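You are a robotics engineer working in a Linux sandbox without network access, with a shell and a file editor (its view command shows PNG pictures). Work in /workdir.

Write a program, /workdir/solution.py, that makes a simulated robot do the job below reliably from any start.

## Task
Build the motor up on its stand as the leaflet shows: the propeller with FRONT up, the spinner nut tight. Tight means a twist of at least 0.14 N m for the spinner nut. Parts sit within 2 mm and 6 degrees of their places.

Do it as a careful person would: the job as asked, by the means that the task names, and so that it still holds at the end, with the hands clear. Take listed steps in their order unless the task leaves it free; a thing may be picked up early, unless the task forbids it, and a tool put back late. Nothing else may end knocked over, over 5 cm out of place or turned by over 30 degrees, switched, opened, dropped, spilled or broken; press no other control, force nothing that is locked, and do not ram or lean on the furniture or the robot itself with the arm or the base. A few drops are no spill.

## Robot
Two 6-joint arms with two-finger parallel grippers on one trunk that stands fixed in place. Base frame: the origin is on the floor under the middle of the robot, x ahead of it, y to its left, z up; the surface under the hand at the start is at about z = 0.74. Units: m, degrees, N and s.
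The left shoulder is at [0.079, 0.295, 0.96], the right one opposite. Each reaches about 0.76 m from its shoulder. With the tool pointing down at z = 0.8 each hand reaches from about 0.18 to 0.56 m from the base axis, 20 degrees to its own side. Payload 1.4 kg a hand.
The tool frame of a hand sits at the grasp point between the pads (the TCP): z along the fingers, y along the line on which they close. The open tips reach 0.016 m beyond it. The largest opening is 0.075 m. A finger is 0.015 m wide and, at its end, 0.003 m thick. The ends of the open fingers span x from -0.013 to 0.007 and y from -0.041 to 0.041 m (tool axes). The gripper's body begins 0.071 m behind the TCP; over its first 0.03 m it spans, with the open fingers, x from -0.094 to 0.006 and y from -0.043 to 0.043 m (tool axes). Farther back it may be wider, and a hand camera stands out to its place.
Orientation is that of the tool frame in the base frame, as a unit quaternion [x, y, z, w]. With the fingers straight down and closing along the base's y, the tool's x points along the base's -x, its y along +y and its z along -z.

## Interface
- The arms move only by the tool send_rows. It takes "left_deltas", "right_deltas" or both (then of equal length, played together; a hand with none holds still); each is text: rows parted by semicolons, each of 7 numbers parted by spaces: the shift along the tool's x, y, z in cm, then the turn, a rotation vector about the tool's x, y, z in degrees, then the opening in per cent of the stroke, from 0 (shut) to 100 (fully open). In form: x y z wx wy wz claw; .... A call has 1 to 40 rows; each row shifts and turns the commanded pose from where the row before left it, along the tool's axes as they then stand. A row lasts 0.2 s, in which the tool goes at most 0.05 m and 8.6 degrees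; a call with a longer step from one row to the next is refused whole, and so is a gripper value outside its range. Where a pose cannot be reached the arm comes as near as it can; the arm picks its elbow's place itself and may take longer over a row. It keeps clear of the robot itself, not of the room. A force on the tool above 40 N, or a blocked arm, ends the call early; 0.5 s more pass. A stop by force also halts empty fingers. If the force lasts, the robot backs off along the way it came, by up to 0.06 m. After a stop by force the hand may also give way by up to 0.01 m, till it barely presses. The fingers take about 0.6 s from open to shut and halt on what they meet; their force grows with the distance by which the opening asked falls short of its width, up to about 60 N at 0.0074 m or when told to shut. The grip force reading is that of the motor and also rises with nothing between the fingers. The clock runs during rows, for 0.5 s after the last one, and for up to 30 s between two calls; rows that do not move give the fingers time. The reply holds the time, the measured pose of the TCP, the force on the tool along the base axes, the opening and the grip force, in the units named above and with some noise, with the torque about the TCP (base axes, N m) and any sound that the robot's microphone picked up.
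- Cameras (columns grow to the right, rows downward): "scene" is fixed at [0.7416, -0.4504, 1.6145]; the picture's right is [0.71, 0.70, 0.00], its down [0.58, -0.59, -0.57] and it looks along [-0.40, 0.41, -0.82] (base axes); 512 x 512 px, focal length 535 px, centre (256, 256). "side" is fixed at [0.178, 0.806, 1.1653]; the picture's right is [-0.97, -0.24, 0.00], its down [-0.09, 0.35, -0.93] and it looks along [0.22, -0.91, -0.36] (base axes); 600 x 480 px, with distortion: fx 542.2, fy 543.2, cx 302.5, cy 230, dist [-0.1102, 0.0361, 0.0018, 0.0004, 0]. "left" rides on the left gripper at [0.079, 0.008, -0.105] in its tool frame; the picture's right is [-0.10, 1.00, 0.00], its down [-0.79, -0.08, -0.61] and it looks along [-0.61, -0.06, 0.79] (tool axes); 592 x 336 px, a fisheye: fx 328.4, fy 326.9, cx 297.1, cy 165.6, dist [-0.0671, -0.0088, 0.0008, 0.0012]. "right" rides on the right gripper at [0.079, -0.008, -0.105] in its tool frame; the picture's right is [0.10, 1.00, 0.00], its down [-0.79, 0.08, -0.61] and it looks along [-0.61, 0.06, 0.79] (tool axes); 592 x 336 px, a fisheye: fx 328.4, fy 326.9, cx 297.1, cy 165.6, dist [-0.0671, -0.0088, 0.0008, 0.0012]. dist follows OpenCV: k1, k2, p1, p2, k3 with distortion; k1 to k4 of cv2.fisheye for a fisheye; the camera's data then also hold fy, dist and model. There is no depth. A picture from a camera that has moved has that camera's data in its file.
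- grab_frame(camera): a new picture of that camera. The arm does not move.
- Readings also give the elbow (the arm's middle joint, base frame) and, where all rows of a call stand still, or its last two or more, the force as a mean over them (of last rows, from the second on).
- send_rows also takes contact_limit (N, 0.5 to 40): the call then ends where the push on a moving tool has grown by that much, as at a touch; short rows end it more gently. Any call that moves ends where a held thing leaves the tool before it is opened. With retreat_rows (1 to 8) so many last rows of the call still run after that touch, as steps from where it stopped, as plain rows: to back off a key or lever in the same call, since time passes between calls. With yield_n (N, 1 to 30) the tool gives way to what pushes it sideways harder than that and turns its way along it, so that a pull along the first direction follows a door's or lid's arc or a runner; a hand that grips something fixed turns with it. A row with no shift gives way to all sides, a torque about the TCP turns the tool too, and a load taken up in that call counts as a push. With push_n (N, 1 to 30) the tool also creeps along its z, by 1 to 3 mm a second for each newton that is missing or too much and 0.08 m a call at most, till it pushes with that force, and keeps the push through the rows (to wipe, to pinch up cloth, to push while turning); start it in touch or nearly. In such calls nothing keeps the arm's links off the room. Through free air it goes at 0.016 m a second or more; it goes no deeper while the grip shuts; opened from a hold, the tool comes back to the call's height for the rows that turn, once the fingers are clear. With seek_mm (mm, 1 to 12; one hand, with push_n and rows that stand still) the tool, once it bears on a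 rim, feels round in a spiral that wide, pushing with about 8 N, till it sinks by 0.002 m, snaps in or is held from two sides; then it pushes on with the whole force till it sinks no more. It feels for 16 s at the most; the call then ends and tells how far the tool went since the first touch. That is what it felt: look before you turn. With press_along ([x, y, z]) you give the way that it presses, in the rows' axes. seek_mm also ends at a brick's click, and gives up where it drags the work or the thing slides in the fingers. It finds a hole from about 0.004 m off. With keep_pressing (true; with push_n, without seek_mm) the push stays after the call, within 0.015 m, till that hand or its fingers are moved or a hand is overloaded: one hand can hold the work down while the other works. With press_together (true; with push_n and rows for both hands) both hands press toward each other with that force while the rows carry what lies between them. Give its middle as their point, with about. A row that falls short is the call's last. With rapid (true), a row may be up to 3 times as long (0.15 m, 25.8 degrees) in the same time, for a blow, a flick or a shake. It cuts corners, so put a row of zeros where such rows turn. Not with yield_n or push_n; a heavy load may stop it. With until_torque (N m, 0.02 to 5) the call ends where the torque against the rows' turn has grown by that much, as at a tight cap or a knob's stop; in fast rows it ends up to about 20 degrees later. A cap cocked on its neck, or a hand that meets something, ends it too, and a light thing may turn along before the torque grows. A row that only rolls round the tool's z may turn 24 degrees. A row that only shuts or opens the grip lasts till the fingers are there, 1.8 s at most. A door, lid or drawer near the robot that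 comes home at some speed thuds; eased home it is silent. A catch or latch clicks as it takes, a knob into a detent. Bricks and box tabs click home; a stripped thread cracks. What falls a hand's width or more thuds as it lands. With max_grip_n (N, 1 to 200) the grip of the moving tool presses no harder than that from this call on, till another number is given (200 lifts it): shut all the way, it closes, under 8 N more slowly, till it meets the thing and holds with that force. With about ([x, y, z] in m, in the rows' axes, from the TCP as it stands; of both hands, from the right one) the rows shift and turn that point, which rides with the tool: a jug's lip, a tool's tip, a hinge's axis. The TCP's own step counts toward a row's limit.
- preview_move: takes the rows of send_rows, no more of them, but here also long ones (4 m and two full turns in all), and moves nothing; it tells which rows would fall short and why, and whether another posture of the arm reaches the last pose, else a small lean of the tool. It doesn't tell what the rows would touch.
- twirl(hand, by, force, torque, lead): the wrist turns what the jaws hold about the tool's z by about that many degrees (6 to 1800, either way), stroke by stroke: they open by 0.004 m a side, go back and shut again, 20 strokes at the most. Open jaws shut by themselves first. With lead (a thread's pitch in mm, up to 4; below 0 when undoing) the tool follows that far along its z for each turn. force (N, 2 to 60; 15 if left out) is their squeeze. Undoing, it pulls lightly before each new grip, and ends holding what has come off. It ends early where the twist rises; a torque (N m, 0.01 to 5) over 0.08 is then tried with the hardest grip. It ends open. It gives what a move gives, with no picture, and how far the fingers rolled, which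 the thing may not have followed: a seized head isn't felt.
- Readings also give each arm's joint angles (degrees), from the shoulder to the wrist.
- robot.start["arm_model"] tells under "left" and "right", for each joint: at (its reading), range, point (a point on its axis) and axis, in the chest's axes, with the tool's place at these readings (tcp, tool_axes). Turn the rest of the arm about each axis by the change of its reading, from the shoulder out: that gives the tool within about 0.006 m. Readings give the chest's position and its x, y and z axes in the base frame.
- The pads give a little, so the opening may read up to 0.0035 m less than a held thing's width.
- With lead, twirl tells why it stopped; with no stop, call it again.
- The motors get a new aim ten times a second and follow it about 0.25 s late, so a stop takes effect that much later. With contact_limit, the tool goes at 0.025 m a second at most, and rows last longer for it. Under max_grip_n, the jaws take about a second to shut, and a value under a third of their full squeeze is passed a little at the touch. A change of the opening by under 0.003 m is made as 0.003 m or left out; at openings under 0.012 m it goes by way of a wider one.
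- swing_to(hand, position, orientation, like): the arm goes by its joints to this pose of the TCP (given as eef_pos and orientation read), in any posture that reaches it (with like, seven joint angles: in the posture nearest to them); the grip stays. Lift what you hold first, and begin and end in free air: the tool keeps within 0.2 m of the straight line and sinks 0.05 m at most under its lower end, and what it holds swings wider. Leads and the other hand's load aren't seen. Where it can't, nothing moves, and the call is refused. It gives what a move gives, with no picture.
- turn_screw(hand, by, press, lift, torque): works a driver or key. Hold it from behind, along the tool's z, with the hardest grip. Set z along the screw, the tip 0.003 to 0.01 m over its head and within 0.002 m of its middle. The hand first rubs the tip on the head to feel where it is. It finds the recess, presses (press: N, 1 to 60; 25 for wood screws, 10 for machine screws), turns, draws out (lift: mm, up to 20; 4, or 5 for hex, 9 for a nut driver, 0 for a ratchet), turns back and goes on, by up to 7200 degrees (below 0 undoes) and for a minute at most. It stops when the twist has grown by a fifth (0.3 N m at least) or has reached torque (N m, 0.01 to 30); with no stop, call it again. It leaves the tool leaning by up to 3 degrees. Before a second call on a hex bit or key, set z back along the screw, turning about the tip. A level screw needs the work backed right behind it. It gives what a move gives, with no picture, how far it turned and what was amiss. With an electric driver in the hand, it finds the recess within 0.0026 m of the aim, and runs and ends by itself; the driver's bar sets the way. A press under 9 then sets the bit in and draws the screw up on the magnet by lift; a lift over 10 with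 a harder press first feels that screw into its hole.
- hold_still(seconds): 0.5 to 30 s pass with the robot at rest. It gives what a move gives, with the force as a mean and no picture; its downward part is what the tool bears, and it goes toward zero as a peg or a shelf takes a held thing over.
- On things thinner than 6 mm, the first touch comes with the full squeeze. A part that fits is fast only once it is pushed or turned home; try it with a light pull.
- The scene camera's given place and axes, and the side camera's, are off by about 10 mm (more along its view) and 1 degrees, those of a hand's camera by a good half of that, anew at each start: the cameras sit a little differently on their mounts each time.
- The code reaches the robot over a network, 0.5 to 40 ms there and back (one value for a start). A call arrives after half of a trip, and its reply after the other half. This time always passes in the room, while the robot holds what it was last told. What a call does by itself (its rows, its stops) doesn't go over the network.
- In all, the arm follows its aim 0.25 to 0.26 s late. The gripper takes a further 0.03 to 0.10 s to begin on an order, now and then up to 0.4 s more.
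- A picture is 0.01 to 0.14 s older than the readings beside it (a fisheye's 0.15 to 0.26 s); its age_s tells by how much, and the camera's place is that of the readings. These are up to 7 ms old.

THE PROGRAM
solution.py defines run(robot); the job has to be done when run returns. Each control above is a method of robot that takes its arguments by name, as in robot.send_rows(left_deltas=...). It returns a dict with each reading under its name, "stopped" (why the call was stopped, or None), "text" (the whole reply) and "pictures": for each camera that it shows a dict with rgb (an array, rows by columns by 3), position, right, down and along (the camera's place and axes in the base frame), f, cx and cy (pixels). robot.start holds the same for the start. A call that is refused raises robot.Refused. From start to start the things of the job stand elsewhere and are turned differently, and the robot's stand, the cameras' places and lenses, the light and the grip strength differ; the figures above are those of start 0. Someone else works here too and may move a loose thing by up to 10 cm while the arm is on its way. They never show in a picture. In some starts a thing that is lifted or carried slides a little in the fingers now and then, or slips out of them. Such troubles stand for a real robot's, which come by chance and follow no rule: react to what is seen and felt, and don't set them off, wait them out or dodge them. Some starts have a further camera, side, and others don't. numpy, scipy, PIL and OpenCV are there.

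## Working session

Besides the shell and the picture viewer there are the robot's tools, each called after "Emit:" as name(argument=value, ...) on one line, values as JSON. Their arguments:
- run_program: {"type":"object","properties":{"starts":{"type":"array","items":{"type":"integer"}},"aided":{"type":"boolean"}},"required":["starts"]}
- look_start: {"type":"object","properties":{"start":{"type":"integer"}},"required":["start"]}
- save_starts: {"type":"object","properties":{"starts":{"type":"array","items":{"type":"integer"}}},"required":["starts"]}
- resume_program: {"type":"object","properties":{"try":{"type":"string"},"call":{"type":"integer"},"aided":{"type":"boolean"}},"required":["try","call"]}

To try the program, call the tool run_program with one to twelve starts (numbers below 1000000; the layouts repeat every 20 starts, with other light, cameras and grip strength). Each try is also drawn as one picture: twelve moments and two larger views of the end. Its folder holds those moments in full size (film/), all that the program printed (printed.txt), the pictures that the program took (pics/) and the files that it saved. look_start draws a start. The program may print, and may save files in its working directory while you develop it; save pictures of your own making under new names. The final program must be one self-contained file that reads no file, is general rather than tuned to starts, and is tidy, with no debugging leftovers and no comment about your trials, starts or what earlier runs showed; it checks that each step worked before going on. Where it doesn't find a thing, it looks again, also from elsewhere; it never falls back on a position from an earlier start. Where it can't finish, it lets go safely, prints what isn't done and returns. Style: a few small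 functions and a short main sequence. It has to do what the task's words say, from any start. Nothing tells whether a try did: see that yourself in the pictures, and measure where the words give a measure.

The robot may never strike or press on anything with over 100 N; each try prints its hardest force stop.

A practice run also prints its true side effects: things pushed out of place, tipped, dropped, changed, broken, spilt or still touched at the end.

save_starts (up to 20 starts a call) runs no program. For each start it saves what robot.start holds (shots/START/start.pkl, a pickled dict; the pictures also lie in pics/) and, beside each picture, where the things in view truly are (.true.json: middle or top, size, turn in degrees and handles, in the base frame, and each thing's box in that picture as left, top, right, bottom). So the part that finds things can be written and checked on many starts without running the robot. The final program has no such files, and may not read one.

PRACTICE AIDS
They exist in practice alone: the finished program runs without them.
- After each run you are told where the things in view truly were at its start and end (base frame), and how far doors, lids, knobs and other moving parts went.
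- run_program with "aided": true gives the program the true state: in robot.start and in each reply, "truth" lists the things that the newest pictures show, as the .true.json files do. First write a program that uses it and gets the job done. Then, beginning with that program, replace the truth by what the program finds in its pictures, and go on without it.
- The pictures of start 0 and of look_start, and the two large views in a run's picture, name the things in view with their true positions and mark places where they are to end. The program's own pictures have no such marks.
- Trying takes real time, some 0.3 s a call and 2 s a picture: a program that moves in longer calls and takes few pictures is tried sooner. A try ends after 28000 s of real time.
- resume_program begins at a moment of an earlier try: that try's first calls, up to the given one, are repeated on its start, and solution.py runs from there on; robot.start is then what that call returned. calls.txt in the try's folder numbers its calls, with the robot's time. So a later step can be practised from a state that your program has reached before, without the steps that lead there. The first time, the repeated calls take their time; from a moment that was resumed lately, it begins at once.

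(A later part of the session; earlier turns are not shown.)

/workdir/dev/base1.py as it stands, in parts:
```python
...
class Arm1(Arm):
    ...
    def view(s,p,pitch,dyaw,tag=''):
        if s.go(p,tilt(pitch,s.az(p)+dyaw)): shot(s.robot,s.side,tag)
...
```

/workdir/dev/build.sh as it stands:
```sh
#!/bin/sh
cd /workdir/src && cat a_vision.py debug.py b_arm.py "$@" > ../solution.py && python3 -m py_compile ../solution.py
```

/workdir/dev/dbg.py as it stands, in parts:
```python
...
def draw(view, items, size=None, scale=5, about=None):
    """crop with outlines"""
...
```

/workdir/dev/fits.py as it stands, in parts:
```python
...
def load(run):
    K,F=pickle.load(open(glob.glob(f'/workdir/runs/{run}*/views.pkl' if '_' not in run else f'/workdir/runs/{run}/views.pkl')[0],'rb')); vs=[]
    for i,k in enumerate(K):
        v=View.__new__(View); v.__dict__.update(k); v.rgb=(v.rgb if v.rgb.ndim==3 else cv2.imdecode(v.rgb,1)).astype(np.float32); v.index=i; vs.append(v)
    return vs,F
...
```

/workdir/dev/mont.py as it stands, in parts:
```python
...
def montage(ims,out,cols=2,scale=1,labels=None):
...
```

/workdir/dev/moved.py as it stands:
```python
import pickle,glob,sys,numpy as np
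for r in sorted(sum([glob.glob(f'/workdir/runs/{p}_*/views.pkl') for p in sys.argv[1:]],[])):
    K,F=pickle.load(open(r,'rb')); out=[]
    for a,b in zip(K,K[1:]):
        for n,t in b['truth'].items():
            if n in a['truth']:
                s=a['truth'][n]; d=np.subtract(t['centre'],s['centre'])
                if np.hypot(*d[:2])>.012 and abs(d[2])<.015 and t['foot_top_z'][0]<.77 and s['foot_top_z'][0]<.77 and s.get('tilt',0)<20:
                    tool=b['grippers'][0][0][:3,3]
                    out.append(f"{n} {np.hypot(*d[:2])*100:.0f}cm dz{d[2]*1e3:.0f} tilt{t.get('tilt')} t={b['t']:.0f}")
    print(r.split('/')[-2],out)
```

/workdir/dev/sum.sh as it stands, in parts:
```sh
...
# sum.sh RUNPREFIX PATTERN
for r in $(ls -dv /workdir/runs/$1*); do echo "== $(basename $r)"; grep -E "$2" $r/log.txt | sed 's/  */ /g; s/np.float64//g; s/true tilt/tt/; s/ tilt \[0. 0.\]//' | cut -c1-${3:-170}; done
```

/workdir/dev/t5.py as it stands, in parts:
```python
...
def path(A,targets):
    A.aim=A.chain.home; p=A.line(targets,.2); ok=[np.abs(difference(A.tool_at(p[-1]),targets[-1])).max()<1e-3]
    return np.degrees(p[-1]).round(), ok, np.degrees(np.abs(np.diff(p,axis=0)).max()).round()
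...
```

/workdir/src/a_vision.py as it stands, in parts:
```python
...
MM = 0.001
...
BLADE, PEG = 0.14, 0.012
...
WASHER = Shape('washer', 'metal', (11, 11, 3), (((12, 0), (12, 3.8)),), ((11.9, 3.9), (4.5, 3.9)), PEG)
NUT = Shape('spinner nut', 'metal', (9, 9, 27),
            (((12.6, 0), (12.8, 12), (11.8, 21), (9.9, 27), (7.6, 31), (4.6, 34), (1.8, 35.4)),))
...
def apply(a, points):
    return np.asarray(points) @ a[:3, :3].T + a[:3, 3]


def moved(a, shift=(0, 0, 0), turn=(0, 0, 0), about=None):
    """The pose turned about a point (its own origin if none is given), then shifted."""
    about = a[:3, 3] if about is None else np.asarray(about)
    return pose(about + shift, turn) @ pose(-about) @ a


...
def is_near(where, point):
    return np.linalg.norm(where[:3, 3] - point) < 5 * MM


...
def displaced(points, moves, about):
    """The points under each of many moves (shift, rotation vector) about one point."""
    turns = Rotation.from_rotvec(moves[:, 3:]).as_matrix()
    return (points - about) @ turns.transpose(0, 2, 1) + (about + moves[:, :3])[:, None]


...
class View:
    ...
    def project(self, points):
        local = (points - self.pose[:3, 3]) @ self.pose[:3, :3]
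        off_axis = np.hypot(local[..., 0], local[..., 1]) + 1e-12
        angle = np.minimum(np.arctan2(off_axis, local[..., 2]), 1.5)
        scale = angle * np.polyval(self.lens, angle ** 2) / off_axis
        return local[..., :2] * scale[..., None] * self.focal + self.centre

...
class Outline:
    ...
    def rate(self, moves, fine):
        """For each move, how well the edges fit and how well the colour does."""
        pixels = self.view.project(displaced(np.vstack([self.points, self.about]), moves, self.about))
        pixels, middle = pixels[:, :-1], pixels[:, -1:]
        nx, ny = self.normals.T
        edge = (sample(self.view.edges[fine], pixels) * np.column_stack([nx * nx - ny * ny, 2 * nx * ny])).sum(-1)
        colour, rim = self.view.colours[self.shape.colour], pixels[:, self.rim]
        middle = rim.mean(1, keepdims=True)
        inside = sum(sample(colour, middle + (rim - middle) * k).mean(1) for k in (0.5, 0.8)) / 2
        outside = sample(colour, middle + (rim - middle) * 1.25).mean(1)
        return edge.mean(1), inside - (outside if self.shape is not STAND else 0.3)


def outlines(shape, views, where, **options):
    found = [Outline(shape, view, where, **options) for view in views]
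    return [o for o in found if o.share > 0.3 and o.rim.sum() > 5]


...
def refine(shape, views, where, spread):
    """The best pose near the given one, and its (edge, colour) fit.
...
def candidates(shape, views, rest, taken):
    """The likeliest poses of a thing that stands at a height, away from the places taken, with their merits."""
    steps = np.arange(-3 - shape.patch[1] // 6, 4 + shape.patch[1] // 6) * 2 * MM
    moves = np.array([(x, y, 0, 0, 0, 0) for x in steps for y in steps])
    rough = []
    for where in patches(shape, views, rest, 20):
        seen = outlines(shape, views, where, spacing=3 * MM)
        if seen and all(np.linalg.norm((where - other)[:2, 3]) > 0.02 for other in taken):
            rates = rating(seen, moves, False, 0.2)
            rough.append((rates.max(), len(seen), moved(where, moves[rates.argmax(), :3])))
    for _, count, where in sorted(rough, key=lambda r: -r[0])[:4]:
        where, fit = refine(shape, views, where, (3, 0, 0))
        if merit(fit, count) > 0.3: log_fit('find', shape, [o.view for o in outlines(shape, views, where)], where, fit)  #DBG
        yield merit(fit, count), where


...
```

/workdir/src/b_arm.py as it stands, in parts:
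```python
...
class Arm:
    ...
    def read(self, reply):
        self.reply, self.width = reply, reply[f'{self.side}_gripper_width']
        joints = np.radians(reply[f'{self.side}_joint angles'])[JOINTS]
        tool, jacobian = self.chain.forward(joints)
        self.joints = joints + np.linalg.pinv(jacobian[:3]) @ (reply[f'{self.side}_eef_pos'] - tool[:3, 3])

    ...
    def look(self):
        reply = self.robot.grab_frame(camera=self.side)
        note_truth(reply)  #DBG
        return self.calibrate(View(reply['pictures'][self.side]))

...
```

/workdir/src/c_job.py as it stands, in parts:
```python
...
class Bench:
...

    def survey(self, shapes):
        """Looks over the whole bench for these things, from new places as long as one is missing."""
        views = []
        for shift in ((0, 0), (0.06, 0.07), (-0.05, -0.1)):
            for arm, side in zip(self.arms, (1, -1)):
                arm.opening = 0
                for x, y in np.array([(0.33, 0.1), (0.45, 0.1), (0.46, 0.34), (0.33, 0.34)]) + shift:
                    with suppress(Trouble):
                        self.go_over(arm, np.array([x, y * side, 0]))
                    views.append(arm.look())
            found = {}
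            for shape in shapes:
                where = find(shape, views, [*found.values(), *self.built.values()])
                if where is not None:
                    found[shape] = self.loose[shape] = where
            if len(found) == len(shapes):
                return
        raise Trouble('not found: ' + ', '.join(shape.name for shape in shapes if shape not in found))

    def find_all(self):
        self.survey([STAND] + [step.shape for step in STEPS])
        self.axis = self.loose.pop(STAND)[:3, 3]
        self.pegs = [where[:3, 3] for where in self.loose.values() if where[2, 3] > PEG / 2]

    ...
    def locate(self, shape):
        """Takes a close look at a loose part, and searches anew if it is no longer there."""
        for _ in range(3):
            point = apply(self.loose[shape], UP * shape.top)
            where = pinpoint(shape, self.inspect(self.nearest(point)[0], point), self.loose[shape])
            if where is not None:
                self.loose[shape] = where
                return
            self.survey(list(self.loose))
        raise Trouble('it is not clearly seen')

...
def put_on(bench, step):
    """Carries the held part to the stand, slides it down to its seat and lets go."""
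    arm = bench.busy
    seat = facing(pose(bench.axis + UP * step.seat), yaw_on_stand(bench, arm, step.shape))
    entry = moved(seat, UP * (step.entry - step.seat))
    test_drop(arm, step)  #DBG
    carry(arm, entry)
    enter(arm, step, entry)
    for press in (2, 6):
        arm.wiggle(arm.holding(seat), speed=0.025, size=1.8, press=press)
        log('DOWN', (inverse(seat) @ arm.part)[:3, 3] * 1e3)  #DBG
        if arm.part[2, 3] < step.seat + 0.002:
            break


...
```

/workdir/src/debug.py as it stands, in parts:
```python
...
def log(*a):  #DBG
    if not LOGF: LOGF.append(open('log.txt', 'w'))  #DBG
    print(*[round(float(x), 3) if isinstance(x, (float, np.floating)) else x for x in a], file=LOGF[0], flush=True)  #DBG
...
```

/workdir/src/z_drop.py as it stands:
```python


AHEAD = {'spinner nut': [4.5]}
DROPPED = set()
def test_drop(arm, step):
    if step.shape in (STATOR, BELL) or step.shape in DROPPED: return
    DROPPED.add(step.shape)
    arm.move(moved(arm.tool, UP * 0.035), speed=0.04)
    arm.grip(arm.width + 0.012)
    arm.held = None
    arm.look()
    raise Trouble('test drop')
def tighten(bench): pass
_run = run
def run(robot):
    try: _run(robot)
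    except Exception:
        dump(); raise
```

```bash
cd /workdir && cat > dev/n8.py <<'E'
import sys,time; sys.path.insert(0,'/workdir/dev')
from n2 import *
ims=[];lab=[]
for r,sh,rests in (('022_start3',WASHER,(PEG,0)),('022_start11',NUT,(0,)),('022_start16',NUT,(0,)),('022_start3',NUT,(0,))):
    vs,F=load(r); V=vs[4:12]
    taken=[w for tag,name,idx,w,f in F if tag=='find' and max(idx)<12 and name!=sh.name and name!='spinner nut']
    c=sorted([x for rest in rests for x in candidates(sh,V,rest,taken)],key=lambda c:-c[0])
    for m,w in c[:2]:
        seen=outlines(sh,V,w); f=refine(sh,V,w,(0,0,0))[1]
        print(r,sh.name,round(m,2),w[:3,3]*1e3,len(seen),f*100)
        for o in (seen*3)[:3]: ims.append(draw(o.view,[(sh,w)])); lab.append(f'{r[9:]} {m:.2f}')
montage(ims,'/workdir/view/a.png',6,.8,lab)
E
python3 dev/n8.py
```

```text
022_start3 washer 0.62 [ 370.2 -319.9   12. ] 3 [57.3 73.5]
022_start3 washer 0.53 [ 374.5 -319.3    0. ] 3 [56.6 26.9]
022_start11 spinner nut 0.43 [524.  461.1   0. ] 4 [44.2 21.8]
022_start11 spinner nut 0.42 [279.9 359.2   0. ] 1 [45.4 34.5]
022_start16 spinner nut 0.38 [420.2 401.4   0. ] 3 [39.7 23. ]
022_start16 spinner nut 0.23 [ 617.2 -110.2    0. ] 7 [20.2 22.6]
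022_start3 spinner nut 0.6 [470.1 290.4   0. ] 5 [59.3 32.2]
022_start3 spinner nut 0.38 [234.9 211.    0. ] 2 [37.8 47.8]
```

View /workdir/view/a.png

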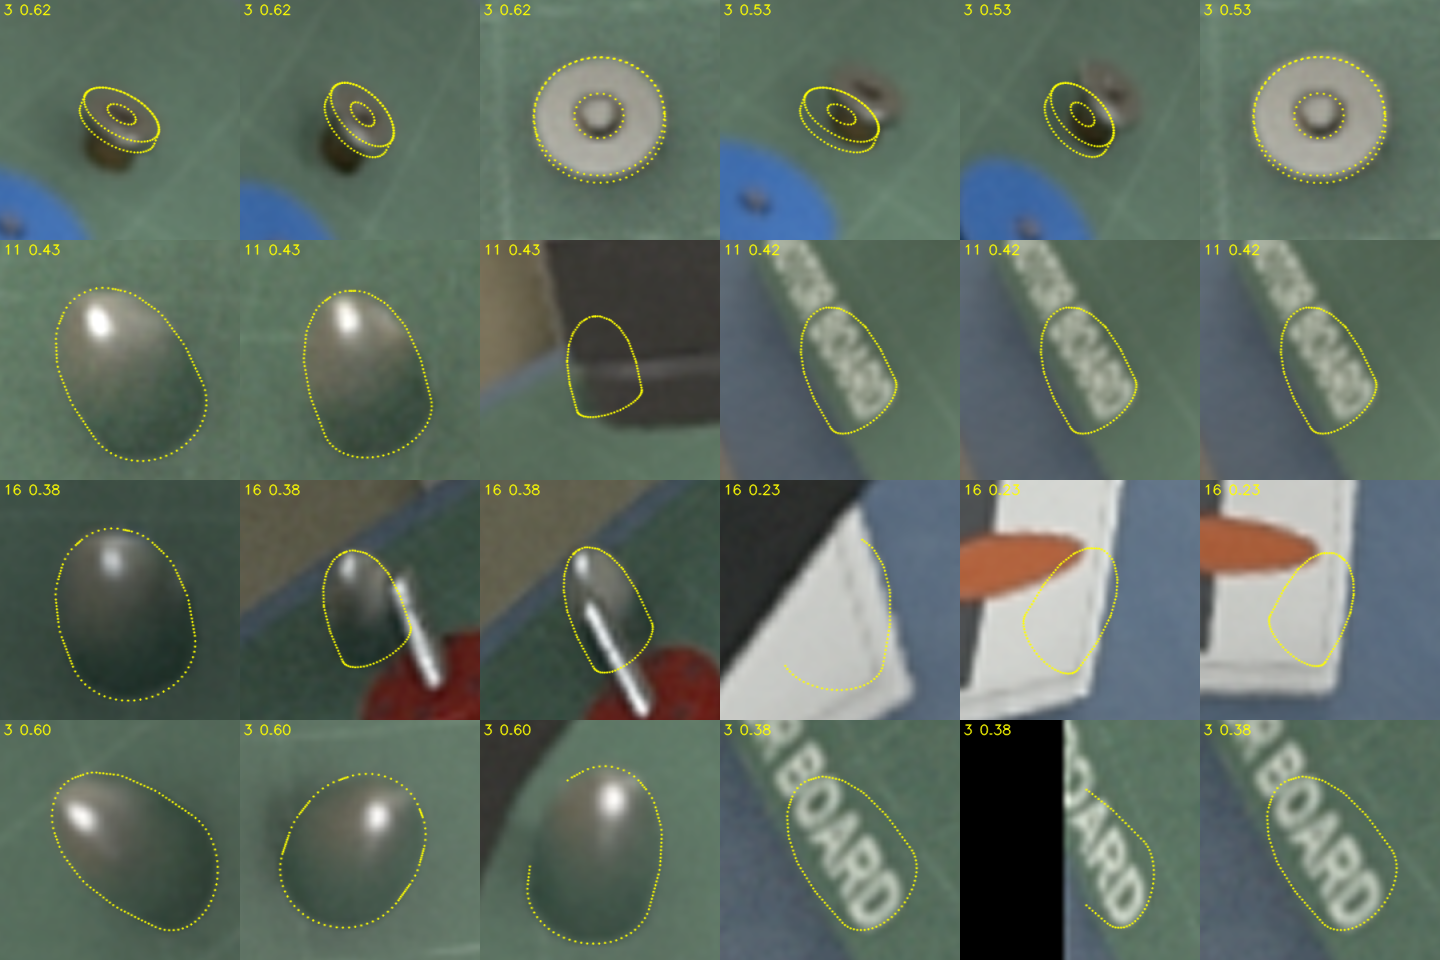

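```bash
cd /workdir && python3 - <<'E'
p='/workdir/src/a_vision.py'; s=open(p).read()
s=s.replace("rough.append((rates.max(), len(seen), moved(","rough.append((rates.max(), moved(")
s=s.replace('''    for _, count, where in sorted(rough, key=lambda r: -r[0])[:4]:
        where, fit = refine(shape, views, where, (3, 0, 0))
''','''    for _, where in sorted(rough, key=lambda r: -r[0])[:4]:
        where, fit = refine(shape, views, where, (3, 0, 0))
        count = len(outlines(shape, views, where, spacing=3 * MM))
''')
s=s.replace("point) < 5 * MM","point) < 8 * MM")
s=s.replace('''        pixels = self.view.project(displaced(np.vstack([self.points, self.about]), moves, self.about))
        pixels, middle = pixels[:, :-1], pixels[:, -1:]
''','''        pixels = self.view.project(displaced(self.points, moves, self.about))
''')
open(p,'w').write(s)
p='/workdir/src/c_job.py'; s=open(p).read()
s=s.replace('''    def survey(self, shapes):
        """Looks over the whole bench for these things, from new places as long as one is missing."""''','''    def survey(self, shapes, empty=()):
        """Looks over the bench for these things, but not at empty places; from elsewhere while one is missing."""''')
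s=s.replace('''                    views.append(arm.look())
            found = {}''','''                    views.append(arm.look())
                    views[-1].grippers = [(each.tool, each.width) for each in self.arms]
            found = {}''')
s=s.replace("[*found.values(), *self.built.values()])","[*found.values(), *self.built.values(), *empty])")
s=s.replace('''        for _ in range(3):
            point = apply(self.loose[shape]''','''        empty = []
        for _ in range(3):
            point = apply(self.loose[shape]''')
s=s.replace('''            self.survey(list(self.loose))''','''            empty.append(self.loose[shape])
            self.survey(list(self.loose), empty)''')
s=s.replace("[where[:3, 3] for where in self.loose.values() if where[2, 3] > PEG / 2]","[np.r_[where[:2, 3], PEG] for shape, where in self.loose.items() if shape.rest]")
s=s.replace('''slides it down to its seat and lets go.''','''and slides it down to its seat.''').replace("to the stand, and slides","to the stand and slides")
open(p,'w').write(s)
E
dev/build.sh c_job.py z_drop.py
```

```text
(no output)
```

Emit:
run_program(starts=[20,31,36,39,24,28], aided=true)

```text
start 20: the program ran to its end; ended at 1257 s after 684 calls; force stops 0; side effects: none; picture: runs/023_start20/film.png
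truly, at the start (base frame, m): wound stator middle [0.404, 0.335, 0.763], turned -24.0 degrees; motor bell middle [0.52, 0.202, 0.785], turned -134.0 degrees; drive hub middle [0.328, 0.125, 0.768], turned -90.0 degrees; spinner backplate middle [0.328, -0.255, 0.766], turned -90.0 degrees; large propeller middle [0.453, -0.3, 0.769], turned -90.0 degrees; propeller washer middle [0.328, -0.335, 0.766], turned -90.0 degrees; spinner nut middle [0.443, 0.265, 0.77], turned -90.0 degrees; motor stand middle [0.368, -0.065, 0.794], turned -90.0 degrees; motor board middle [0.358, -0.065, 0.755], turned -90.0 degrees; motor leaflet middle [0.675, -0.104, 0.873], turned -96.0 degrees
truly, at the end (base frame, m): wound stator middle [0.368, -0.064, 0.821], turned -80.0 degrees; motor bell middle [0.392, -0.132, 0.785], turned -158.0 degrees; drive hub middle [0.393, -0.14, 0.781], turned 118.0 degrees; spinner backplate middle [0.393, -0.145, 0.779], turned 139.0 degrees; large propeller middle [0.394, -0.153, 0.775], turned 7.0 degrees; propeller washer middle [0.395, -0.159, 0.772], turned 54.0 degrees; spinner nut middle [0.397, -0.177, 0.764], turned -176.0 degrees; motor stand middle [0.368, -0.065, 0.794], turned -90.0 degrees; motor board middle [0.358, -0.065, 0.755], turned -90.0 degrees; trailing edge strip middle [0.58, -0.578, 0.755], turned 6.0 degrees; top spar middle [0.583, -0.63, 0.756], turned 0.0 degrees
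truly, parts that move: door lever turns from 0 (shut) to 40 (open) degrees: -0 at the start, -0 to -0 on the way, -0 at the end
With the drive hub: test drop
With the backplate: test drop
With the propeller: test drop
With the washer: test drop
With the spinner nut: test drop
With the spinner nut: not found: spinner nut
With the spinner nut: not found: spinner nut
With the spinner nut: not found: spinner nut
Not done: the spinner nut could not be seated. Parts not fitted: spinner nut. The nut is not tight.

start 31: the program ran to its end; ended at 894 s after 460 calls; force stops 0; side effects: none; picture: runs/023_start31/film.png
truly, at the start (base frame, m): wound stator middle [0.587, 0.383, 0.763], turned -104.0 degrees; motor bell middle [0.552, 0.266, 0.785], turned 165.0 degrees; drive hub middle [0.428, 0.275, 0.768], turned -90.0 degrees; spinner backplate middle [0.428, -0.105, 0.766], turned -90.0 degrees; large propeller middle [0.553, -0.15, 0.769], turned -90.0 degrees; propeller washer middle [0.428, -0.185, 0.766], turned -90.0 degrees; spinner nut middle [0.532, 0.446, 0.77], turned -23.0 degrees; motor stand middle [0.468, 0.085, 0.794], turned -90.0 degrees; motor board middle [0.458, 0.085, 0.755], turned -90.0 degrees; trailing edge strip middle [0.68, -0.427, 0.755], turned 6.0 degrees; top spar middle [0.683, -0.48, 0.756], turned 0.0 degrees
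truly, at the end (base frame, m): wound stator middle [0.468, 0.086, 0.821], turned -139.0 degrees; motor bell middle [0.468, 0.085, 0.844], turned 149.0 degrees; drive hub middle [0.468, 0.085, 0.845], turned -113.0 degrees; spinner backplate middle [0.468, 0.085, 0.851], turned -75.0 degrees; large propeller middle [0.468, 0.086, 0.859], turned -170.0 degrees; propeller washer middle [0.468, 0.085, 0.867], turned -97.0 degrees; spinner nut middle [0.468, 0.085, 0.895], turned -66.0 degrees; motor stand middle [0.468, 0.085, 0.794], turned -90.0 degrees; motor board middle [0.458, 0.085, 0.755], turned -90.0 degrees; trailing edge strip middle [0.68, -0.427, 0.755], turned 6.0 degrees; top spar middle [0.683, -0.48, 0.756], turned 0.0 degrees; leading edge dowel middle [0.683, -0.514, 0.756], turned 0.0 degrees
With the bell: something is in the way of the left hand
With the drive hub: test drop
With the backplate: test drop
With the propeller: test drop
With the washer: test drop
With the spinner nut: test drop
Done: the motor is built up and its nut is tight.

start 36: the program ran to its end; ended at 897 s after 460 calls; force stops 4, the hardest at 40 N; side effects: none; picture: runs/023_start36/film.png
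truly, at the start (base frame, m): wound stator middle [0.268, 0.342, 0.763], turned 119.0 degrees; motor bell middle [0.415, 0.296, 0.785], turned 50.0 degrees; drive hub middle [0.328, 0.225, 0.768], turned -90.0 degrees; spinner backplate middle [0.328, -0.155, 0.766], turned -90.0 degrees; large propeller middle [0.453, -0.2, 0.769], turned -90.0 degrees; propeller washer middle [0.328, -0.235, 0.766], turned -90.0 degrees; spinner nut middle [0.429, 0.386, 0.77], turned 47.0 degrees; motor stand middle [0.368, 0.035, 0.794], turned -90.0 degrees; motor board middle [0.358, 0.035, 0.755], turned -90.0 degrees; motor leaflet middle [0.688, 0.079, 0.873], turned -85.0 degrees
truly, at the end (base frame, m): wound stator middle [0.368, 0.035, 0.821], turned -10.0 degrees; motor bell middle [0.368, 0.035, 0.844], turned 10.0 degrees; drive hub middle [0.367, 0.035, 0.845], turned -85.0 degrees; spinner backplate middle [0.368, 0.034, 0.851], turned -101.0 degrees; large propeller middle [0.368, 0.035, 0.859], turned -174.0 degrees; propeller washer middle [0.364, -0.234, 0.754], turned -90.0 degrees; spinner nut middle [0.418, 0.465, 0.752], turned -2.0 degrees; motor stand middle [0.368, 0.035, 0.794], turned -90.0 degrees; trailing edge strip middle [0.58, -0.478, 0.755], turned 6.0 degrees; motor board middle [0.358, 0.035, 0.755], turned -90.0 degrees; top spar middle [0.583, -0.53, 0.756], turned 0.0 degrees; leading edge dowel middle [0.583, -0.564, 0.756], turned 0.0 degrees; rear spar middle [0.582, -0.596, 0.757], turned 0.0 degrees; main spar middle [0.582, -0.628, 0.759], turned 0.0 degrees
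With the drive hub: test drop
With the backplate: test drop
With the propeller: test drop
With the washer: test drop
With the washer: stopped in row 9 (right hand): the held thing left the tool; the commanded pose is now the measured one
With the washer: the fingers missed it
With the spinner nut: stopped in row 31 (right hand): the force on the tool passed its limit at 40 N (the readings are from after the stop); the commanded pose is now the measured one
With the spinner nut: stopped in row 20 (right hand): the force on the tool passed its limit at 40 N (the readings are from after the stop); the commanded pose is now the measured one
With the spinner nut: stopped in row 20 (right hand): the force on the tool passed its limit at 40 N (the readings are from after the stop); the commanded pose is now the measured one
With the spinner nut: it has moved
With the spinner nut: stopped in row 20 (right hand): the force on the tool passed its limit at 40 N (the readings are from after the stop); the commanded pose is now the measured one
Not done: the spinner nut could not be seated. Parts not fitted: spinner nut. The nut is not tight.

start 39: the program ran to its end; ended at 1161 s after 595 calls; force stops 0; side effects: none; picture: runs/023_start39/film.png
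truly, at the start (base frame, m): wound stator middle [0.375, 0.248, 0.763], turned 52.0 degrees; motor bell middle [0.449, 0.12, 0.785], turned 18.0 degrees; drive hub middle [0.378, 0.075, 0.768], turned -90.0 degrees; spinner backplate middle [0.378, -0.305, 0.766], turned -90.0 degrees; large propeller middle [0.503, -0.35, 0.769], turned -90.0 degrees; propeller washer middle [0.378, -0.385, 0.766], turned -90.0 degrees; spinner nut middle [0.493, 0.215, 0.77], turned -90.0 degrees; motor stand middle [0.418, -0.115, 0.794], turned -90.0 degrees; motor board middle [0.408, -0.115, 0.755], turned -90.0 degrees
truly, at the end (base frame, m): wound stator middle [0.418, -0.115, 0.821], turned 54.0 degrees; motor bell middle [0.501, 0.206, 0.785], turned 48.0 degrees; drive hub middle [0.501, 0.206, 0.786], turned -50.0 degrees; spinner backplate middle [0.501, 0.206, 0.792], turned -3.0 degrees; large propeller middle [0.501, 0.206, 0.8], turned 42.0 degrees; propeller washer middle [0.501, 0.206, 0.808], turned -34.0 degrees; spinner nut middle [0.501, 0.206, 0.836], turned -89.0 degrees; motor stand middle [0.418, -0.115, 0.794], turned -90.0 degrees; motor board middle [0.408, -0.115, 0.755], turned -90.0 degrees
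truly, parts that move: spares box inner wall turns from 90 (shut) to 0 (open) degrees: -0 at the start, -0 to -0 on the way, -0 at the end
With the stator: it has moved
With the bell: stopped in row 5 (left hand): the held thing left the tool; the commanded pose is now the measured one
With the drive hub: test drop
With the backplate: test drop
With the propeller: test drop
With the washer: test drop
With the spinner nut: test drop
With the spinner nut: stopped in row 11 (left hand): the arm was blocked; the commanded pose is now the measured one
With the spinner nut: it lies on its side
With the spinner nut: it lies on its side
With the spinner nut: it lies on its side
Not done: the spinner nut could not be seated. Parts not fitted: spinner nut. The nut is not tight.

start 24: the program ran to its end; ended at 1258 s after 626 calls; force stops 1, the hardest at 40 N; side effects: none; picture: runs/023_start24/film.png
truly, at the start (base frame, m): wound stator middle [0.342, 0.325, 0.763], turned -179.0 degrees; motor bell middle [0.52, 0.276, 0.785], turned 153.0 degrees; drive hub middle [0.328, 0.175, 0.768], turned -90.0 degrees; spinner backplate middle [0.328, -0.205, 0.766], turned -90.0 degrees; large propeller middle [0.453, -0.25, 0.769], turned -90.0 degrees; propeller washer middle [0.328, -0.285, 0.766], turned -90.0 degrees; spinner nut middle [0.443, 0.315, 0.77], turned -90.0 degrees; motor stand middle [0.368, -0.015, 0.794], turned -90.0 degrees; motor board middle [0.358, -0.015, 0.755], turned -90.0 degrees; trailing edge strip middle [0.58, -0.528, 0.755], turned 6.0 degrees; top spar middle [0.583, -0.58, 0.756], turned 0.0 degrees; leading edge dowel middle [0.583, -0.614, 0.756], turned 0.0 degrees; rear spar middle [0.581, -0.646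, 0.757], turned 0.0 degrees
truly, at the end (base frame, m): wound stator middle [0.368, -0.016, 0.821], turned 172.0 degrees; motor bell middle [0.368, -0.015, 0.844], turned 111.0 degrees; drive hub middle [0.368, -0.016, 0.845], turned -113.0 degrees; spinner backplate middle [0.368, -0.016, 0.851], turned -91.0 degrees; large propeller middle [0.368, -0.016, 0.859], turned 176.0 degrees; propeller washer middle [0.368, -0.015, 0.867], turned -142.0 degrees; spinner nut middle [0.368, -0.015, 0.895], turned -152.0 degrees; trailing edge strip middle [0.58, -0.528, 0.755], turned 6.0 degrees; motor stand middle [0.368, -0.015, 0.794], turned -90.0 degrees; motor board middle [0.358, -0.015, 0.755], turned -90.0 degrees; top spar middle [0.583, -0.58, 0.756], turned 0.0 degrees; leading edge dowel middle [0.583, -0.614, 0.756], turned 0.0 degrees; motor leaflet middle [0.673, -0.117, 0.873], turned -87.0 degrees; rear spar middle [0.581, -0.646, 0.757], turned 0.0 degrees
With the drive hub: test drop
With the drive hub: stopped in row 5 (left hand): the force on the tool passed its limit at 40 N (the readings are from after the stop); the commanded pose is now the measured one
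With the backplate: test drop
With the propeller: test drop
With the washer: test drop
With the spinner nut: test drop
With the spinner nut: it does not go on
Done: the motor is built up and its nut is tight.

start 28: the program ran to its end; ended at 831 s after 432 calls; force stops 0; side effects: none; picture: runs/023_start28/film.png
truly, at the start (base frame, m): wound stator middle [0.533, 0.31, 0.763], turned 63.0 degrees; motor bell middle [0.51, 0.096, 0.785], turned 133.0 degrees; drive hub middle [0.328, 0.225, 0.768], turned -90.0 degrees; spinner backplate middle [0.328, -0.155, 0.766], turned -90.0 degrees; large propeller middle [0.453, -0.2, 0.769], turned -90.0 degrees; propeller washer middle [0.328, -0.235, 0.766], turned -90.0 degrees; spinner nut middle [0.443, 0.365, 0.77], turned -90.0 degrees; motor stand middle [0.368, 0.035, 0.794], turned -90.0 degrees; motor board middle [0.358, 0.035, 0.755], turned -90.0 degrees
truly, at the end (base frame, m): wound stator middle [0.368, 0.035, 0.821], turned 21.0 degrees; motor bell middle [0.368, 0.035, 0.844], turned 116.0 degrees; drive hub middle [0.369, 0.035, 0.845], turned -171.0 degrees; spinner backplate middle [0.369, 0.035, 0.851], turned -101.0 degrees; large propeller middle [0.368, 0.035, 0.859], turned -175.0 degrees; propeller washer middle [0.368, 0.035, 0.867], turned -139.0 degrees; spinner nut middle [0.368, 0.035, 0.895], turned -140.0 degrees; trailing edge strip middle [0.58, -0.478, 0.755], turned 6.0 degrees; motor stand middle [0.368, 0.035, 0.794], turned -90.0 degrees; motor board middle [0.358, 0.035, 0.755], turned -90.0 degrees; top spar middle [0.583, -0.53, 0.756], turned 0.0 degrees; leading edge dowel middle [0.583, -0.564, 0.756], turned 0.0 degrees; rear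 spar middle [0.582, -0.596, 0.757], turned 0.0 degrees; main spar middle [0.582, -0.628, 0.759], turned 0.0 degrees
With the drive hub: test drop
With the backplate: test drop
With the propeller: test drop
With the washer: test drop
With the spinner nut: test drop
Done: the motor is built up and its nut is tight.
```

```bash
cd /workdir; cat > dev/seg.sh <<'E'
#!/bin/sh
# seg.sh RUN FROM TO PATTERN [width]
awk "/$2/{p=1} p{print NR, \$0} /$3/{if(p)exit}" /workdir/runs/$1/log.txt | grep -E "$4" | sed 's/  */ /g; s/np.float64//g; s/true tilt/tt/; s/ tilt \[ *-*0. -*0.\]//; s/spinner nut/nut/; s/ M \[[^]]*\]//; s/\[ /[/g' | cut -c1-${5:-150}
E
chmod +x dev/seg.sh; for s in 20 31 39 24 28; do echo == $s; dev/seg.sh 023_start$s "SLID spinner" "XXX" "FIT carried|ENTER|DOWN|TROUBLE" | sed -E 's/.*FIT carried.*ERR/\nERR/; s/^[0-9]* ENTER nut//; s/yaw.*//' | tr -d '\n' | sed 's/ERR/\nERR/g' | cut -c1-170 | head -9; echo; done
```

```text
== 20
 [-0.67 -0.14 -0.95] [-1.08 0.02 -0.79] [-1.91 0.57 9.44]
ERR [-0.5 0.5 0.5] tt 0  [0.2 0.19 -1.82] [-0.51 -0.2 -1.4 ] [-0.32 -0.67 5.71]
ERR [-0.4 1.3 -6. ] tt 1  [-0.01 -0.73 -3.67] [-0.68 0.34 -5.8 ] [0.15 -0.34 8.65]
ERR [0.5 0.2 -6. ] tt 0  [1.32 -0.89 -2.56] [0.79 -0.21 -4.89] [1.1 -0.47 10.26]
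ERR [-0.1 0.7 -6.3] tt 0  [43.41 -0.54 -3.58] [52.52 -0.92 -9.83] [52.4 -1.07 -8.59]716 DOWN [54.07 -0.38 -8.94]820 TROUBLE not found: nut (array([0.39, -0.16, -0.01]), 1

== 31
 [-0.09 0.89 -0.04] [0.16 0.06 -0.24] [-1.14 0.74 7.58]
ERR [-0.2 0.7 0.6] tt 1  [0.07 -0.49 -1.24] [-0.3 -0.21 -1.24] [0.16 -0.81 2.38]750 DOWN [-0.89 -0.75 -0.03]

== 39
 [0.65 -0.54 -0.83] [1.74 0.05 -0.8 ] [-0.89 0.24 7.01]
ERR [-0.1 1.2 0.5] tt 1  [-0.2 0.22 -1.59] [-0.94 0.09 -1.46] [-0.87 0.13 6.05]
ERR [0. 0.7 0.7] tt 0  [-0.28 0.36 -1.59] [-0.7 -0.27 -1.54] [-0.67 0.45 4.49]
ERR [-0.3 0.2 0.7] tt 1  [1.6 0.07 -1.45] [0.3 0.21 -1.67] [0.97 0.4 6.83]
ERR [-0.2 0.8 0.7] tt 0  [7.7 -0.95 10.42] [7.9 -0.78 10.56] [10.71 -0.58 13.53]
ERR [0.2 0.3 -4.4] tt 8 
ERR [0.3 0.1 -8.4] tt 0 885 TROUBLE stopped in row 11 (left hand): the arm was blocked; the commanded pose is now the measured one (array([0.49, 0.22, 0.07]), 0, -89.0)94

== 24
 [0.44 -0.41 -0.48] [0.61 -0.51 -0.06] [-0.19 0.32 9.72]
ERR [0. 0.5 0.1] tt 0  [-0.23 -0.35 -1.4 ] [-0.47 -0.46 -1.16] [-0.71 -0.17 4.51]
ERR [-0.6 1.3 -0.1] tt 1  [-0.48 0.9 -1.82] [-0.47 0.51 -1.41] [-0.64 0.21 8.19]
ERR [0.5 1. -0.6] tt 0  [1.52 -0.12 -1.77] [1.15 0.35 -1.44] [1.26 -0.36 6.66]
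ERR [0.3 1.3 -0.1] tt 1  [3.09 0. -1.61] [2.87 0.84 -0.78] [2.74 -0.15 11.82]
ERR [0.6 0.8 0. ] tt 0  [0.3 -0.2 -0.36] [2.61 -0.69 -0.99] [2.85 -0.01 4.79]
ERR [-0.1 0.8 0.4] tt 1  [0.86 0.45 -1.13] [1.44 0.59 -0.71] [-0.27 0.25 5.66]915 TROUBLE it does not go on (array([0.36, -0. , 0.13]), 0, -138.0)
ERR [-0.8 0.8 0.2] tt 1  [-0.08 -0.5 -1.2 ] [-0.39 0.46 -0.86] [-0.29 0.1 8.63]
ERR [-0.3 0.8 0.2] tt 0  [-0.01 -0.38 -1.91] [-0.32 -0.16 -1.67] [-0.04 -0.52 4.09]

== 28
 [-0.87 0.5 -0.35] [-0.2 -0.24 -0.22] [-0.62 -0.82 10.06]
ERR [-0.7 0.3 0.2] tt 0  [-0.2 -0.02 -1.35] [-0.44 -0.23 -1.01] [-0.31 -0.41 3.44]703 DOWN [-0.51 -0.37 -0.02]
```

```bash
cd /workdir && for s in 20 31 36 39 24 28; do echo == $s; grep "TROUBLE" runs/023_start$s/log.txt | sed 's/TROUBLE //; s/array//; s/; the comm.* one//; s/(the read.*stop)//' | cut -c1-110 | tr '\n' ';' | tr -s ' '; echo; done; dev/seg.sh 023_start36 "GRIP washer" "TROUBLE stopped in row 20" "GRIP|FIT (locate|leaning|ready|seated)|TROUBLE|PREVIEW|held|STOPPED|stopped" 230
```

```text
== 20
test drop (([0.32, 0.14, 0.01]), 0, -90.0);test drop (([ 0.32, -0.24, 0.01]), 0, -91.0);test drop (([ 0.45, -0.28, 0.01]), 0, -90.0);test drop (([ 0.32, -0.32, 0.01]), 0, -89.0);test drop (([0.43, 0.28, 0. ]), 0, -89.0);not found: spinner nut (([ 0.39, -0.16, -0.01]), 115, -176.0);not found: spinner nut (([ 0.39, -0.16, -0.01]), 115, -176.0);not found: spinner nut (([ 0.39, -0.16, -0.01]), 115, -176.0);the spinner nut could not be seated;
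== 31
something is in the way of the left hand (([0.56, 0.19, 0. ]), 0, 163.0);test drop (([0.42, 0.29, 0.01]), 0, -90.0);test drop (([ 0.42, -0.09, -0. ]), 39, -84.0);test drop (([ 0.55, -0.13, 0.01]), 0, -90.0);test drop (([ 0.42, -0.17, 0.01]), 0, -90.0);test drop (([0.52, 0.46, 0. ]), 0, -23.0);
== 36
test drop (([0.32, 0.24, 0.01]), 0, -90.0);test drop (([ 0.32, -0.14, 0.01]), 0, -90.0);test drop (([ 0.45, -0.19, 0.01]), 0, -90.0);test drop (([ 0.36, -0.22, 0. ]), 180, -89.0);stopped in row 9 (right hand): the held thing left the tool (([ 0.36, -0.22, 0. ]), 180, -89.0);the fingers missed it (([ 0.36, -0.22, 0. ]), 180, -89.0);stopped in row 31 (right hand): the force on the tool passed its limit at 40 N (([ 0.41, 0.48, -0.02]), 102,;stopped in row 20 (right hand): the force on the tool passed its limit at 40 N (([ 0.41, 0.48, -0.02]), 102,;stopped in row 20 (right hand): the force on the tool passed its limit at 40 N (([ 0.41, 0.48, -0.02]), 102,;it has moved (([ 0.41, 0.48, -0.02]), 102, -2.0);stopped in row 20 (right hand): the force on the tool passed its limit at 40 N (([ 0.41, 0.48, -0.02]), 102,;the spinner nut could not be seated;
== 39
it has moved (([0.34, 0.21, 0. ]), 0, 53.0);stopped in row 5 (left hand): the held thing left the tool (([0.43, 0.13, 0. ]), 0, 14.0);test drop (([0.37, 0.09, 0.01]), 0, -90.0);test drop (([ 0.37, -0.29, 0.01]), 0, -90.0);test drop (([ 0.5 , -0.33, 0.01]), 0, -90.0);test drop (([ 0.37, -0.37, 0.01]), 0, -90.0);test drop (([0.48, 0.23, 0. ]), 0, -90.0);stopped in row 11 (left hand): the arm was blocked (([0.49, 0.22, 0.07]), 0, -89.0);it lies on its side (([0.49, 0.22, 0.07]), 0, -89.0);it lies on its side (([0.49, 0.22, 0.07]), 0, -89.0);it lies on its side (([0.49, 0.22, 0.07]), 0, -89.0);the spinner nut could not be seated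;
== 24
test drop (([0.29, 0.2 , 0. ]), 180, -138.0);stopped in row 5 (left hand): the force on the tool passed its limit at 40 N (([0.29, 0.2 , 0. ]), 180, -138;test drop (([ 0.32, -0.19, 0.01]), 0, -89.0);test drop (([ 0.45, -0.23, 0.01]), 0, -90.0);test drop (([ 0.32, -0.27, 0.01]), 0, -90.0);test drop (([0.43, 0.33, 0. ]), 0, -90.0);it does not go on (([ 0.36, -0. , 0.13]), 0, -138.0);
== 28
test drop (([0.36, 0.22, 0. ]), 180, -148.0);test drop (([ 0.32, -0.14, 0.01]), 0, -89.0);test drop (([ 0.45, -0.19, 0.01]), 0, -90.0);test drop (([ 0.32, -0.22, 0.01]), 0, -89.0);test drop (([0.44, 0.38, 0. ]), 0, -90.0);
468 GRIP washer right 15.0 58.479 13.479 room 0.037
469 PREVIEW every row is in reach
474 FIT ready washer [77] [320.4 -220. 12. ] fit [0.8 0.88] ERR [0.4 0. -0. ] tt 0 yaw -90.0
482 held [0.63 0. 14.73] 22.5
491 TROUBLE test drop (array([0.36, -0.22, 0. ]), 180, -89.0)
499 FIT seated washer [80, 81] [361.6 52.1 108.3] fit [0.38 0.15] ERR [5.6 272.1 108.3] tt 180 yaw -89.0
508 FIT locate washer [82, 83] [322.5 -219.1 0. ] fit [0.42 0.48] ERR [-33.5 0.9 0. ] tt 180 yaw -89.0
509 FIT leaning washer [82, 83] [326.4 -218. -1.4] tilt [-51. -10.] fit [0.44 0.51] ERR [-29.6 2. -1.4] tt 180 yaw -89.0
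510 GRIP washer right 15.0 43.529 13.529 room 0.002
511 PREVIEW every row is in reach
516 FIT ready washer [84] [323.2 -210.9 0. ] fit [0.39 0.2 ] ERR [-32.8 9.1 0. ] tt 180 yaw -89.0
522 t 621.7 r 11 wiggle at [326.26 -207.88 17.89] err [2.62 6.08 -0.19 1.57 -0.23 0.02] F [-0.8, 0.4, 0.3] w 0.0 42.7 ['stopped in row 9 (right hand): the held thing left the tool; the commanded pose is now the measured one']
523 STOPPED ['stopped in row 9 (right hand): the held thing left the tool; the commanded pose is now the measured one'] stopped in row 9 (right hand): the held thing left the tool; the commanded pose is now the measured one
524 TROUBLE stopped in row 9 (right hand): the held thing left the tool; the commanded pose is now the measured one (array([0.36, -0.22, 0. ]), 180, -89.0)
532 FIT seated washer [85, 86] [361.5 52.7 107.9] fit [0.34 0.17] ERR [5.5 271.7 107.9] tt 180 yaw -89.0
541 FIT locate washer [87, 88] [322.5 -219.2 0. ] fit [0.45 0.45] ERR [-33.5 -0.2 0. ] tt 180 yaw -89.0
542 FIT leaning washer [87, 88] [326.5 -218.2 -1.5] tilt [-52. -9.] fit [0.47 0.49] ERR [-29.5 0.8 -1.5] tt 180 yaw -89.0
543 GRIP washer right 15.0 43.478 13.478 room 0.002
544 PREVIEW every row is in reach
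549 FIT ready washer [89] [323.3 -211. 0. ] fit [0.37 0.16] ERR [-32.7 8. 0. ] tt 180 yaw -89.0
559 TROUBLE the fingers missed it (array([0.36, -0.22, 0. ]), 180, -89.0)
567 FIT seated washer [90, 91] [360.7 50.5 110.4] fit [0.36 0.16] ERR [4.7 269.5 110.4] tt 180 yaw -90.0
577 FIT locate nut [92, 93] [422.3 395.8 0. ] fit [0.06 0. ] ERR [12.3 -84.2 20. ] tt 102 yaw -2.0
578 FIT leaning nut [92, 93] [420.5 385. -20.7] tilt [15. 10.] fit [0.22 0. ] ERR [10.5 -95. -0.7] tt 102 yaw -2.0
613 FIT locate nut [102, 103] [356. -219. 0.] fit [0.26 0.53] ERR [-54. -699. 20.] tt 102 yaw -2.0
614 FIT leaning nut [102, 103] [365.3 -209.7 -16.2] tilt [-23. -26.] fit [0.67 0.83] ERR [-44.7 -689.7 3.8] tt 102 yaw -2.0
615 GRIP nut right 26.568 -91.634 13.366 room 0.001
616 PREVIEW every row is in reach
617 t 732.3 r 31 move at [331.77 -232.9 38.22] err [-7.63 1.04 2.62 0.83 0.91 0.21] F [-5.0, -6.72, 16.87] w 50.0 0.0 ['stops so far: 1, the hardest at 40 N', 'stopped in row 31 (right hand): the force on the tool passed its limit
618 STOPPED ['stopped in row 31 (right hand): the force on the tool passed its limit at 40 N (the readings are from after the stop); the commanded pose is now the measured one'] stopped in row 31 (right hand): the force on the too
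623 TROUBLE stopped in row 31 (right hand): the force on the tool passed its limit at 40 N (the readings are from after the stop); the commanded pose is now the measured one (array([0.41, 0.48, -0.02]), 102, -2.0)
631 FIT seated nut [104, 105] [357.4 50.4 115.6] fit [0.13 0.07] ERR [-52.6 -429.6 135.6] tt 102 yaw -2.0
640 FIT locate nut [106, 107] [356.3 -219.7 0. ] fit [0.24 0.52] ERR [-53.7 -699.7 20. ] tt 102 yaw -2.0
641 FIT leaning nut [106, 107] [366.3 -220. -14. ] tilt [-34. 1.] fit [0.62 0.83] ERR [-43.7 -700. 6. ] tt 102 yaw -2.0
642 GRIP nut right 41.898 86.553 11.553 room 0.004
643 PREVIEW every row is in reach
644 t 766.9 r 20 move at [325.06 -225.16 42.46] err [-4.32 -0.86 5.82 -0.08 0.45 -0.55] F [-39.76, -6.99, 75.11] w 49.1 0.0 ['stops so far: 2, the hardest at 40 N', 'stopped in row 20 (right hand): the force on the tool passed its
645 STOPPED ['stopped in row 20 (right hand): the force on the tool passed its limit at 40 N (the readings are from after the stop); the commanded pose is now the measured one'] stopped in row 20 (right hand): the force on the too
650 TROUBLE stopped in row 20 (right hand): the force on the tool passed its limit at 40 N (the readings are from after the stop); the commanded pose is now the measured one (array([0.41, 0.48, -0.02]), 102, -2.0)
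```

```bash
cd /workdir && python3 dev/moved.py 023; python3 - <<'E'
import pickle,numpy as np
K,F=pickle.load(open('/workdir/runs/023_start36/views.pkl','rb'))
last=None
for i,k in enumerate(K):
    t=k['truth'].get('spinner nut')
    if t and t!=last: print(i,k['t'],k['side'],(k['grippers'][0][0][:3,3]*1e3).round(),t['centre'],t['tilt']); last=t
print(K[5]['truth']['motor board'])
E
dev/seg.sh 023_start24 "TROUBLE test drop" "TROUBLE stopped" "GRIP|FIT (find drive|locate|leaning|ready)|PREVIEW|held|^[0-9]+   t " 170 | tail -12;  dev/seg.sh 023_start31 "GRIP bell" "TROUBLE" "GRIP|FIT|grid|held|^[0-9]+   t " 150 | tail -12
```

```text
023_start20 []
023_start24 ['drive hub 3cm dz-12 tilt180 t=231']
023_start28 ['drive hub 4cm dz-12 tilt180 t=236']
023_start31 ['motor bell 6cm dz1 tilt2 t=149', 'motor bell 3cm dz-1 tilt0 t=152']
023_start36 ['propeller washer 3cm dz-13 tilt180 t=573']
023_start39 ['wound stator 6cm dz0 tilt0 t=88']
0 0.0 left [177. 539. 226.] [0.429, 0.386, 0.77] 0
90 674.3 right [342.  43. 185.] [0.418, 0.465, 0.752] 102
{'name': 'motor board', 'centre': [0.358, 0.035, 0.755], 'size': [0.82, 0.36, 0.03], 'yaw': -90.0, 'tilt': 0, 'foot_top_z': [0.74, 0.77]}
263 FIT locate drive hub [48, 49] [291.2 203.8 0. ] fit [0.87 1. ] ERR [0.2 -0.2 0. ] tt 180 yaw -138.0
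264 FIT leaning drive hub [48, 49] [291.3 203.7 -0.1] tilt [-0. 1.] fit [0.87 1. ] ERR [0.3 -0.3 -0.1] tt 180 yaw -138.0
265 GRIP drive hub left 38.0 -69.736 -24.736 room 0.009
266 PREVIEW every row is in reach
267 t 318.3 l 22 move at [287.09 212.76 32.31] err [-0.99 0.44 -0.71 0.34 0.18 -0.01] F [0.29, -0.67, 2.04] w 49.6 0.1 
268 t 321.0 l 11 wiggle at [287.68 212.23 32.48] err [-0.39 -0.08 -0.54 0. 0.23 0.07] F [0.6, -0.46, -1.72] w 49.6 0.1 
271 FIT ready drive hub [50] [291.1 204.5 0. ] fit [0.66 0.96] ERR [0.1 0.5 0. ] tt 180 yaw -138.0
272 t 322.6 l 12 wiggle at [289.99 212.63 18.05] err [2.06 -0.36 3.33 -0.16 -0.42 0.02] F [-0.5, -0.7, -0.1] w 49.6 0.1 ['stops so far: 1, the hardest at 40 N', 'stopped 
274 t 325.4 l 11 wiggle at [289.89 212.43 17.95] err [-0.1 -0.2 -0.1 -0.01 0.02 -0.05] F [-0.95, 0.03, 1.75] w 49.6 0.0 ['stops so far: 1, the hardest at 40 N']
275 t 326.7 l 3 grip at [290.3 212.33 18.16] err [0.31 -0.3 0.11 0.02 -0.11 -0.06] F [0.03, -0.14, 0.13] w 65.7 0.1 ['stops so far: 1, the hardest at 40 N']
276 t 328.4 l 6 move at [290.64 211.26 48.93] err [0.35 -1.07 0.77 -0.06 -0.13 -0.09] F [0.34, 0.9, -3.2] w 65.7 0.0 ['stops so far: 1, the hardest at 40 N']
277 t 330.3 l 7 move at [289.94 210.72 184.14] err [-0.7 -0.54 0.99 -0.1 -0.08 -0.08] F [0.06, 0.85, -2.35] w 65.7 0.0 ['stops so far: 1, the hardest at 40 N']
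129 GRIP bell left 14.963 -5.535 -5.535 room 0.058
131 t 161.8 l 11 move at [553.87 262.1 81.42] err [9.45 -3.69 21.65 -0.68 -3.73 -0.17] F [-4.04, 1.17, -0.41] w 74.9 0.1 
132 t 164.5 l 11 wiggle at [536.64 267.35 43.3 ] err [-7.78 1.56 -16.47 0.27 3.16 0.22] F [-2.78, 0.35, -0.77] w 74.9 0.2 
133 t 167.5 l 12 wiggle at [529.29 269.17 30.6 ] err [-7.34 1.82 -12.7 0.41 2.58 0.21] F [1.62, -0.03, -0.08] w 74.9 0.0 
134 t 168.6 l 3 grip at [529.29 269.17 30.5 ] err [-7.34 1.82 -12.8 0.41 2.59 0.21] F [0.1, -0.37, 0.3] w 74.9 0.0 
135 t 170.0 l 4 move at [524.03 271.08 43.4 ] err [-5.26 1.91 -17.1 0.35 2.76 0.25] F [3.87, 0.02, -0.05] w 74.9 0.2 
136 t 171.9 l 7 move at [517.2 273.69 183.41] err [2.97 1.73 2.05 0.19 -0.54 0.43] F [7.82, -1.08, 1.24] w 74.9 0.1 
```

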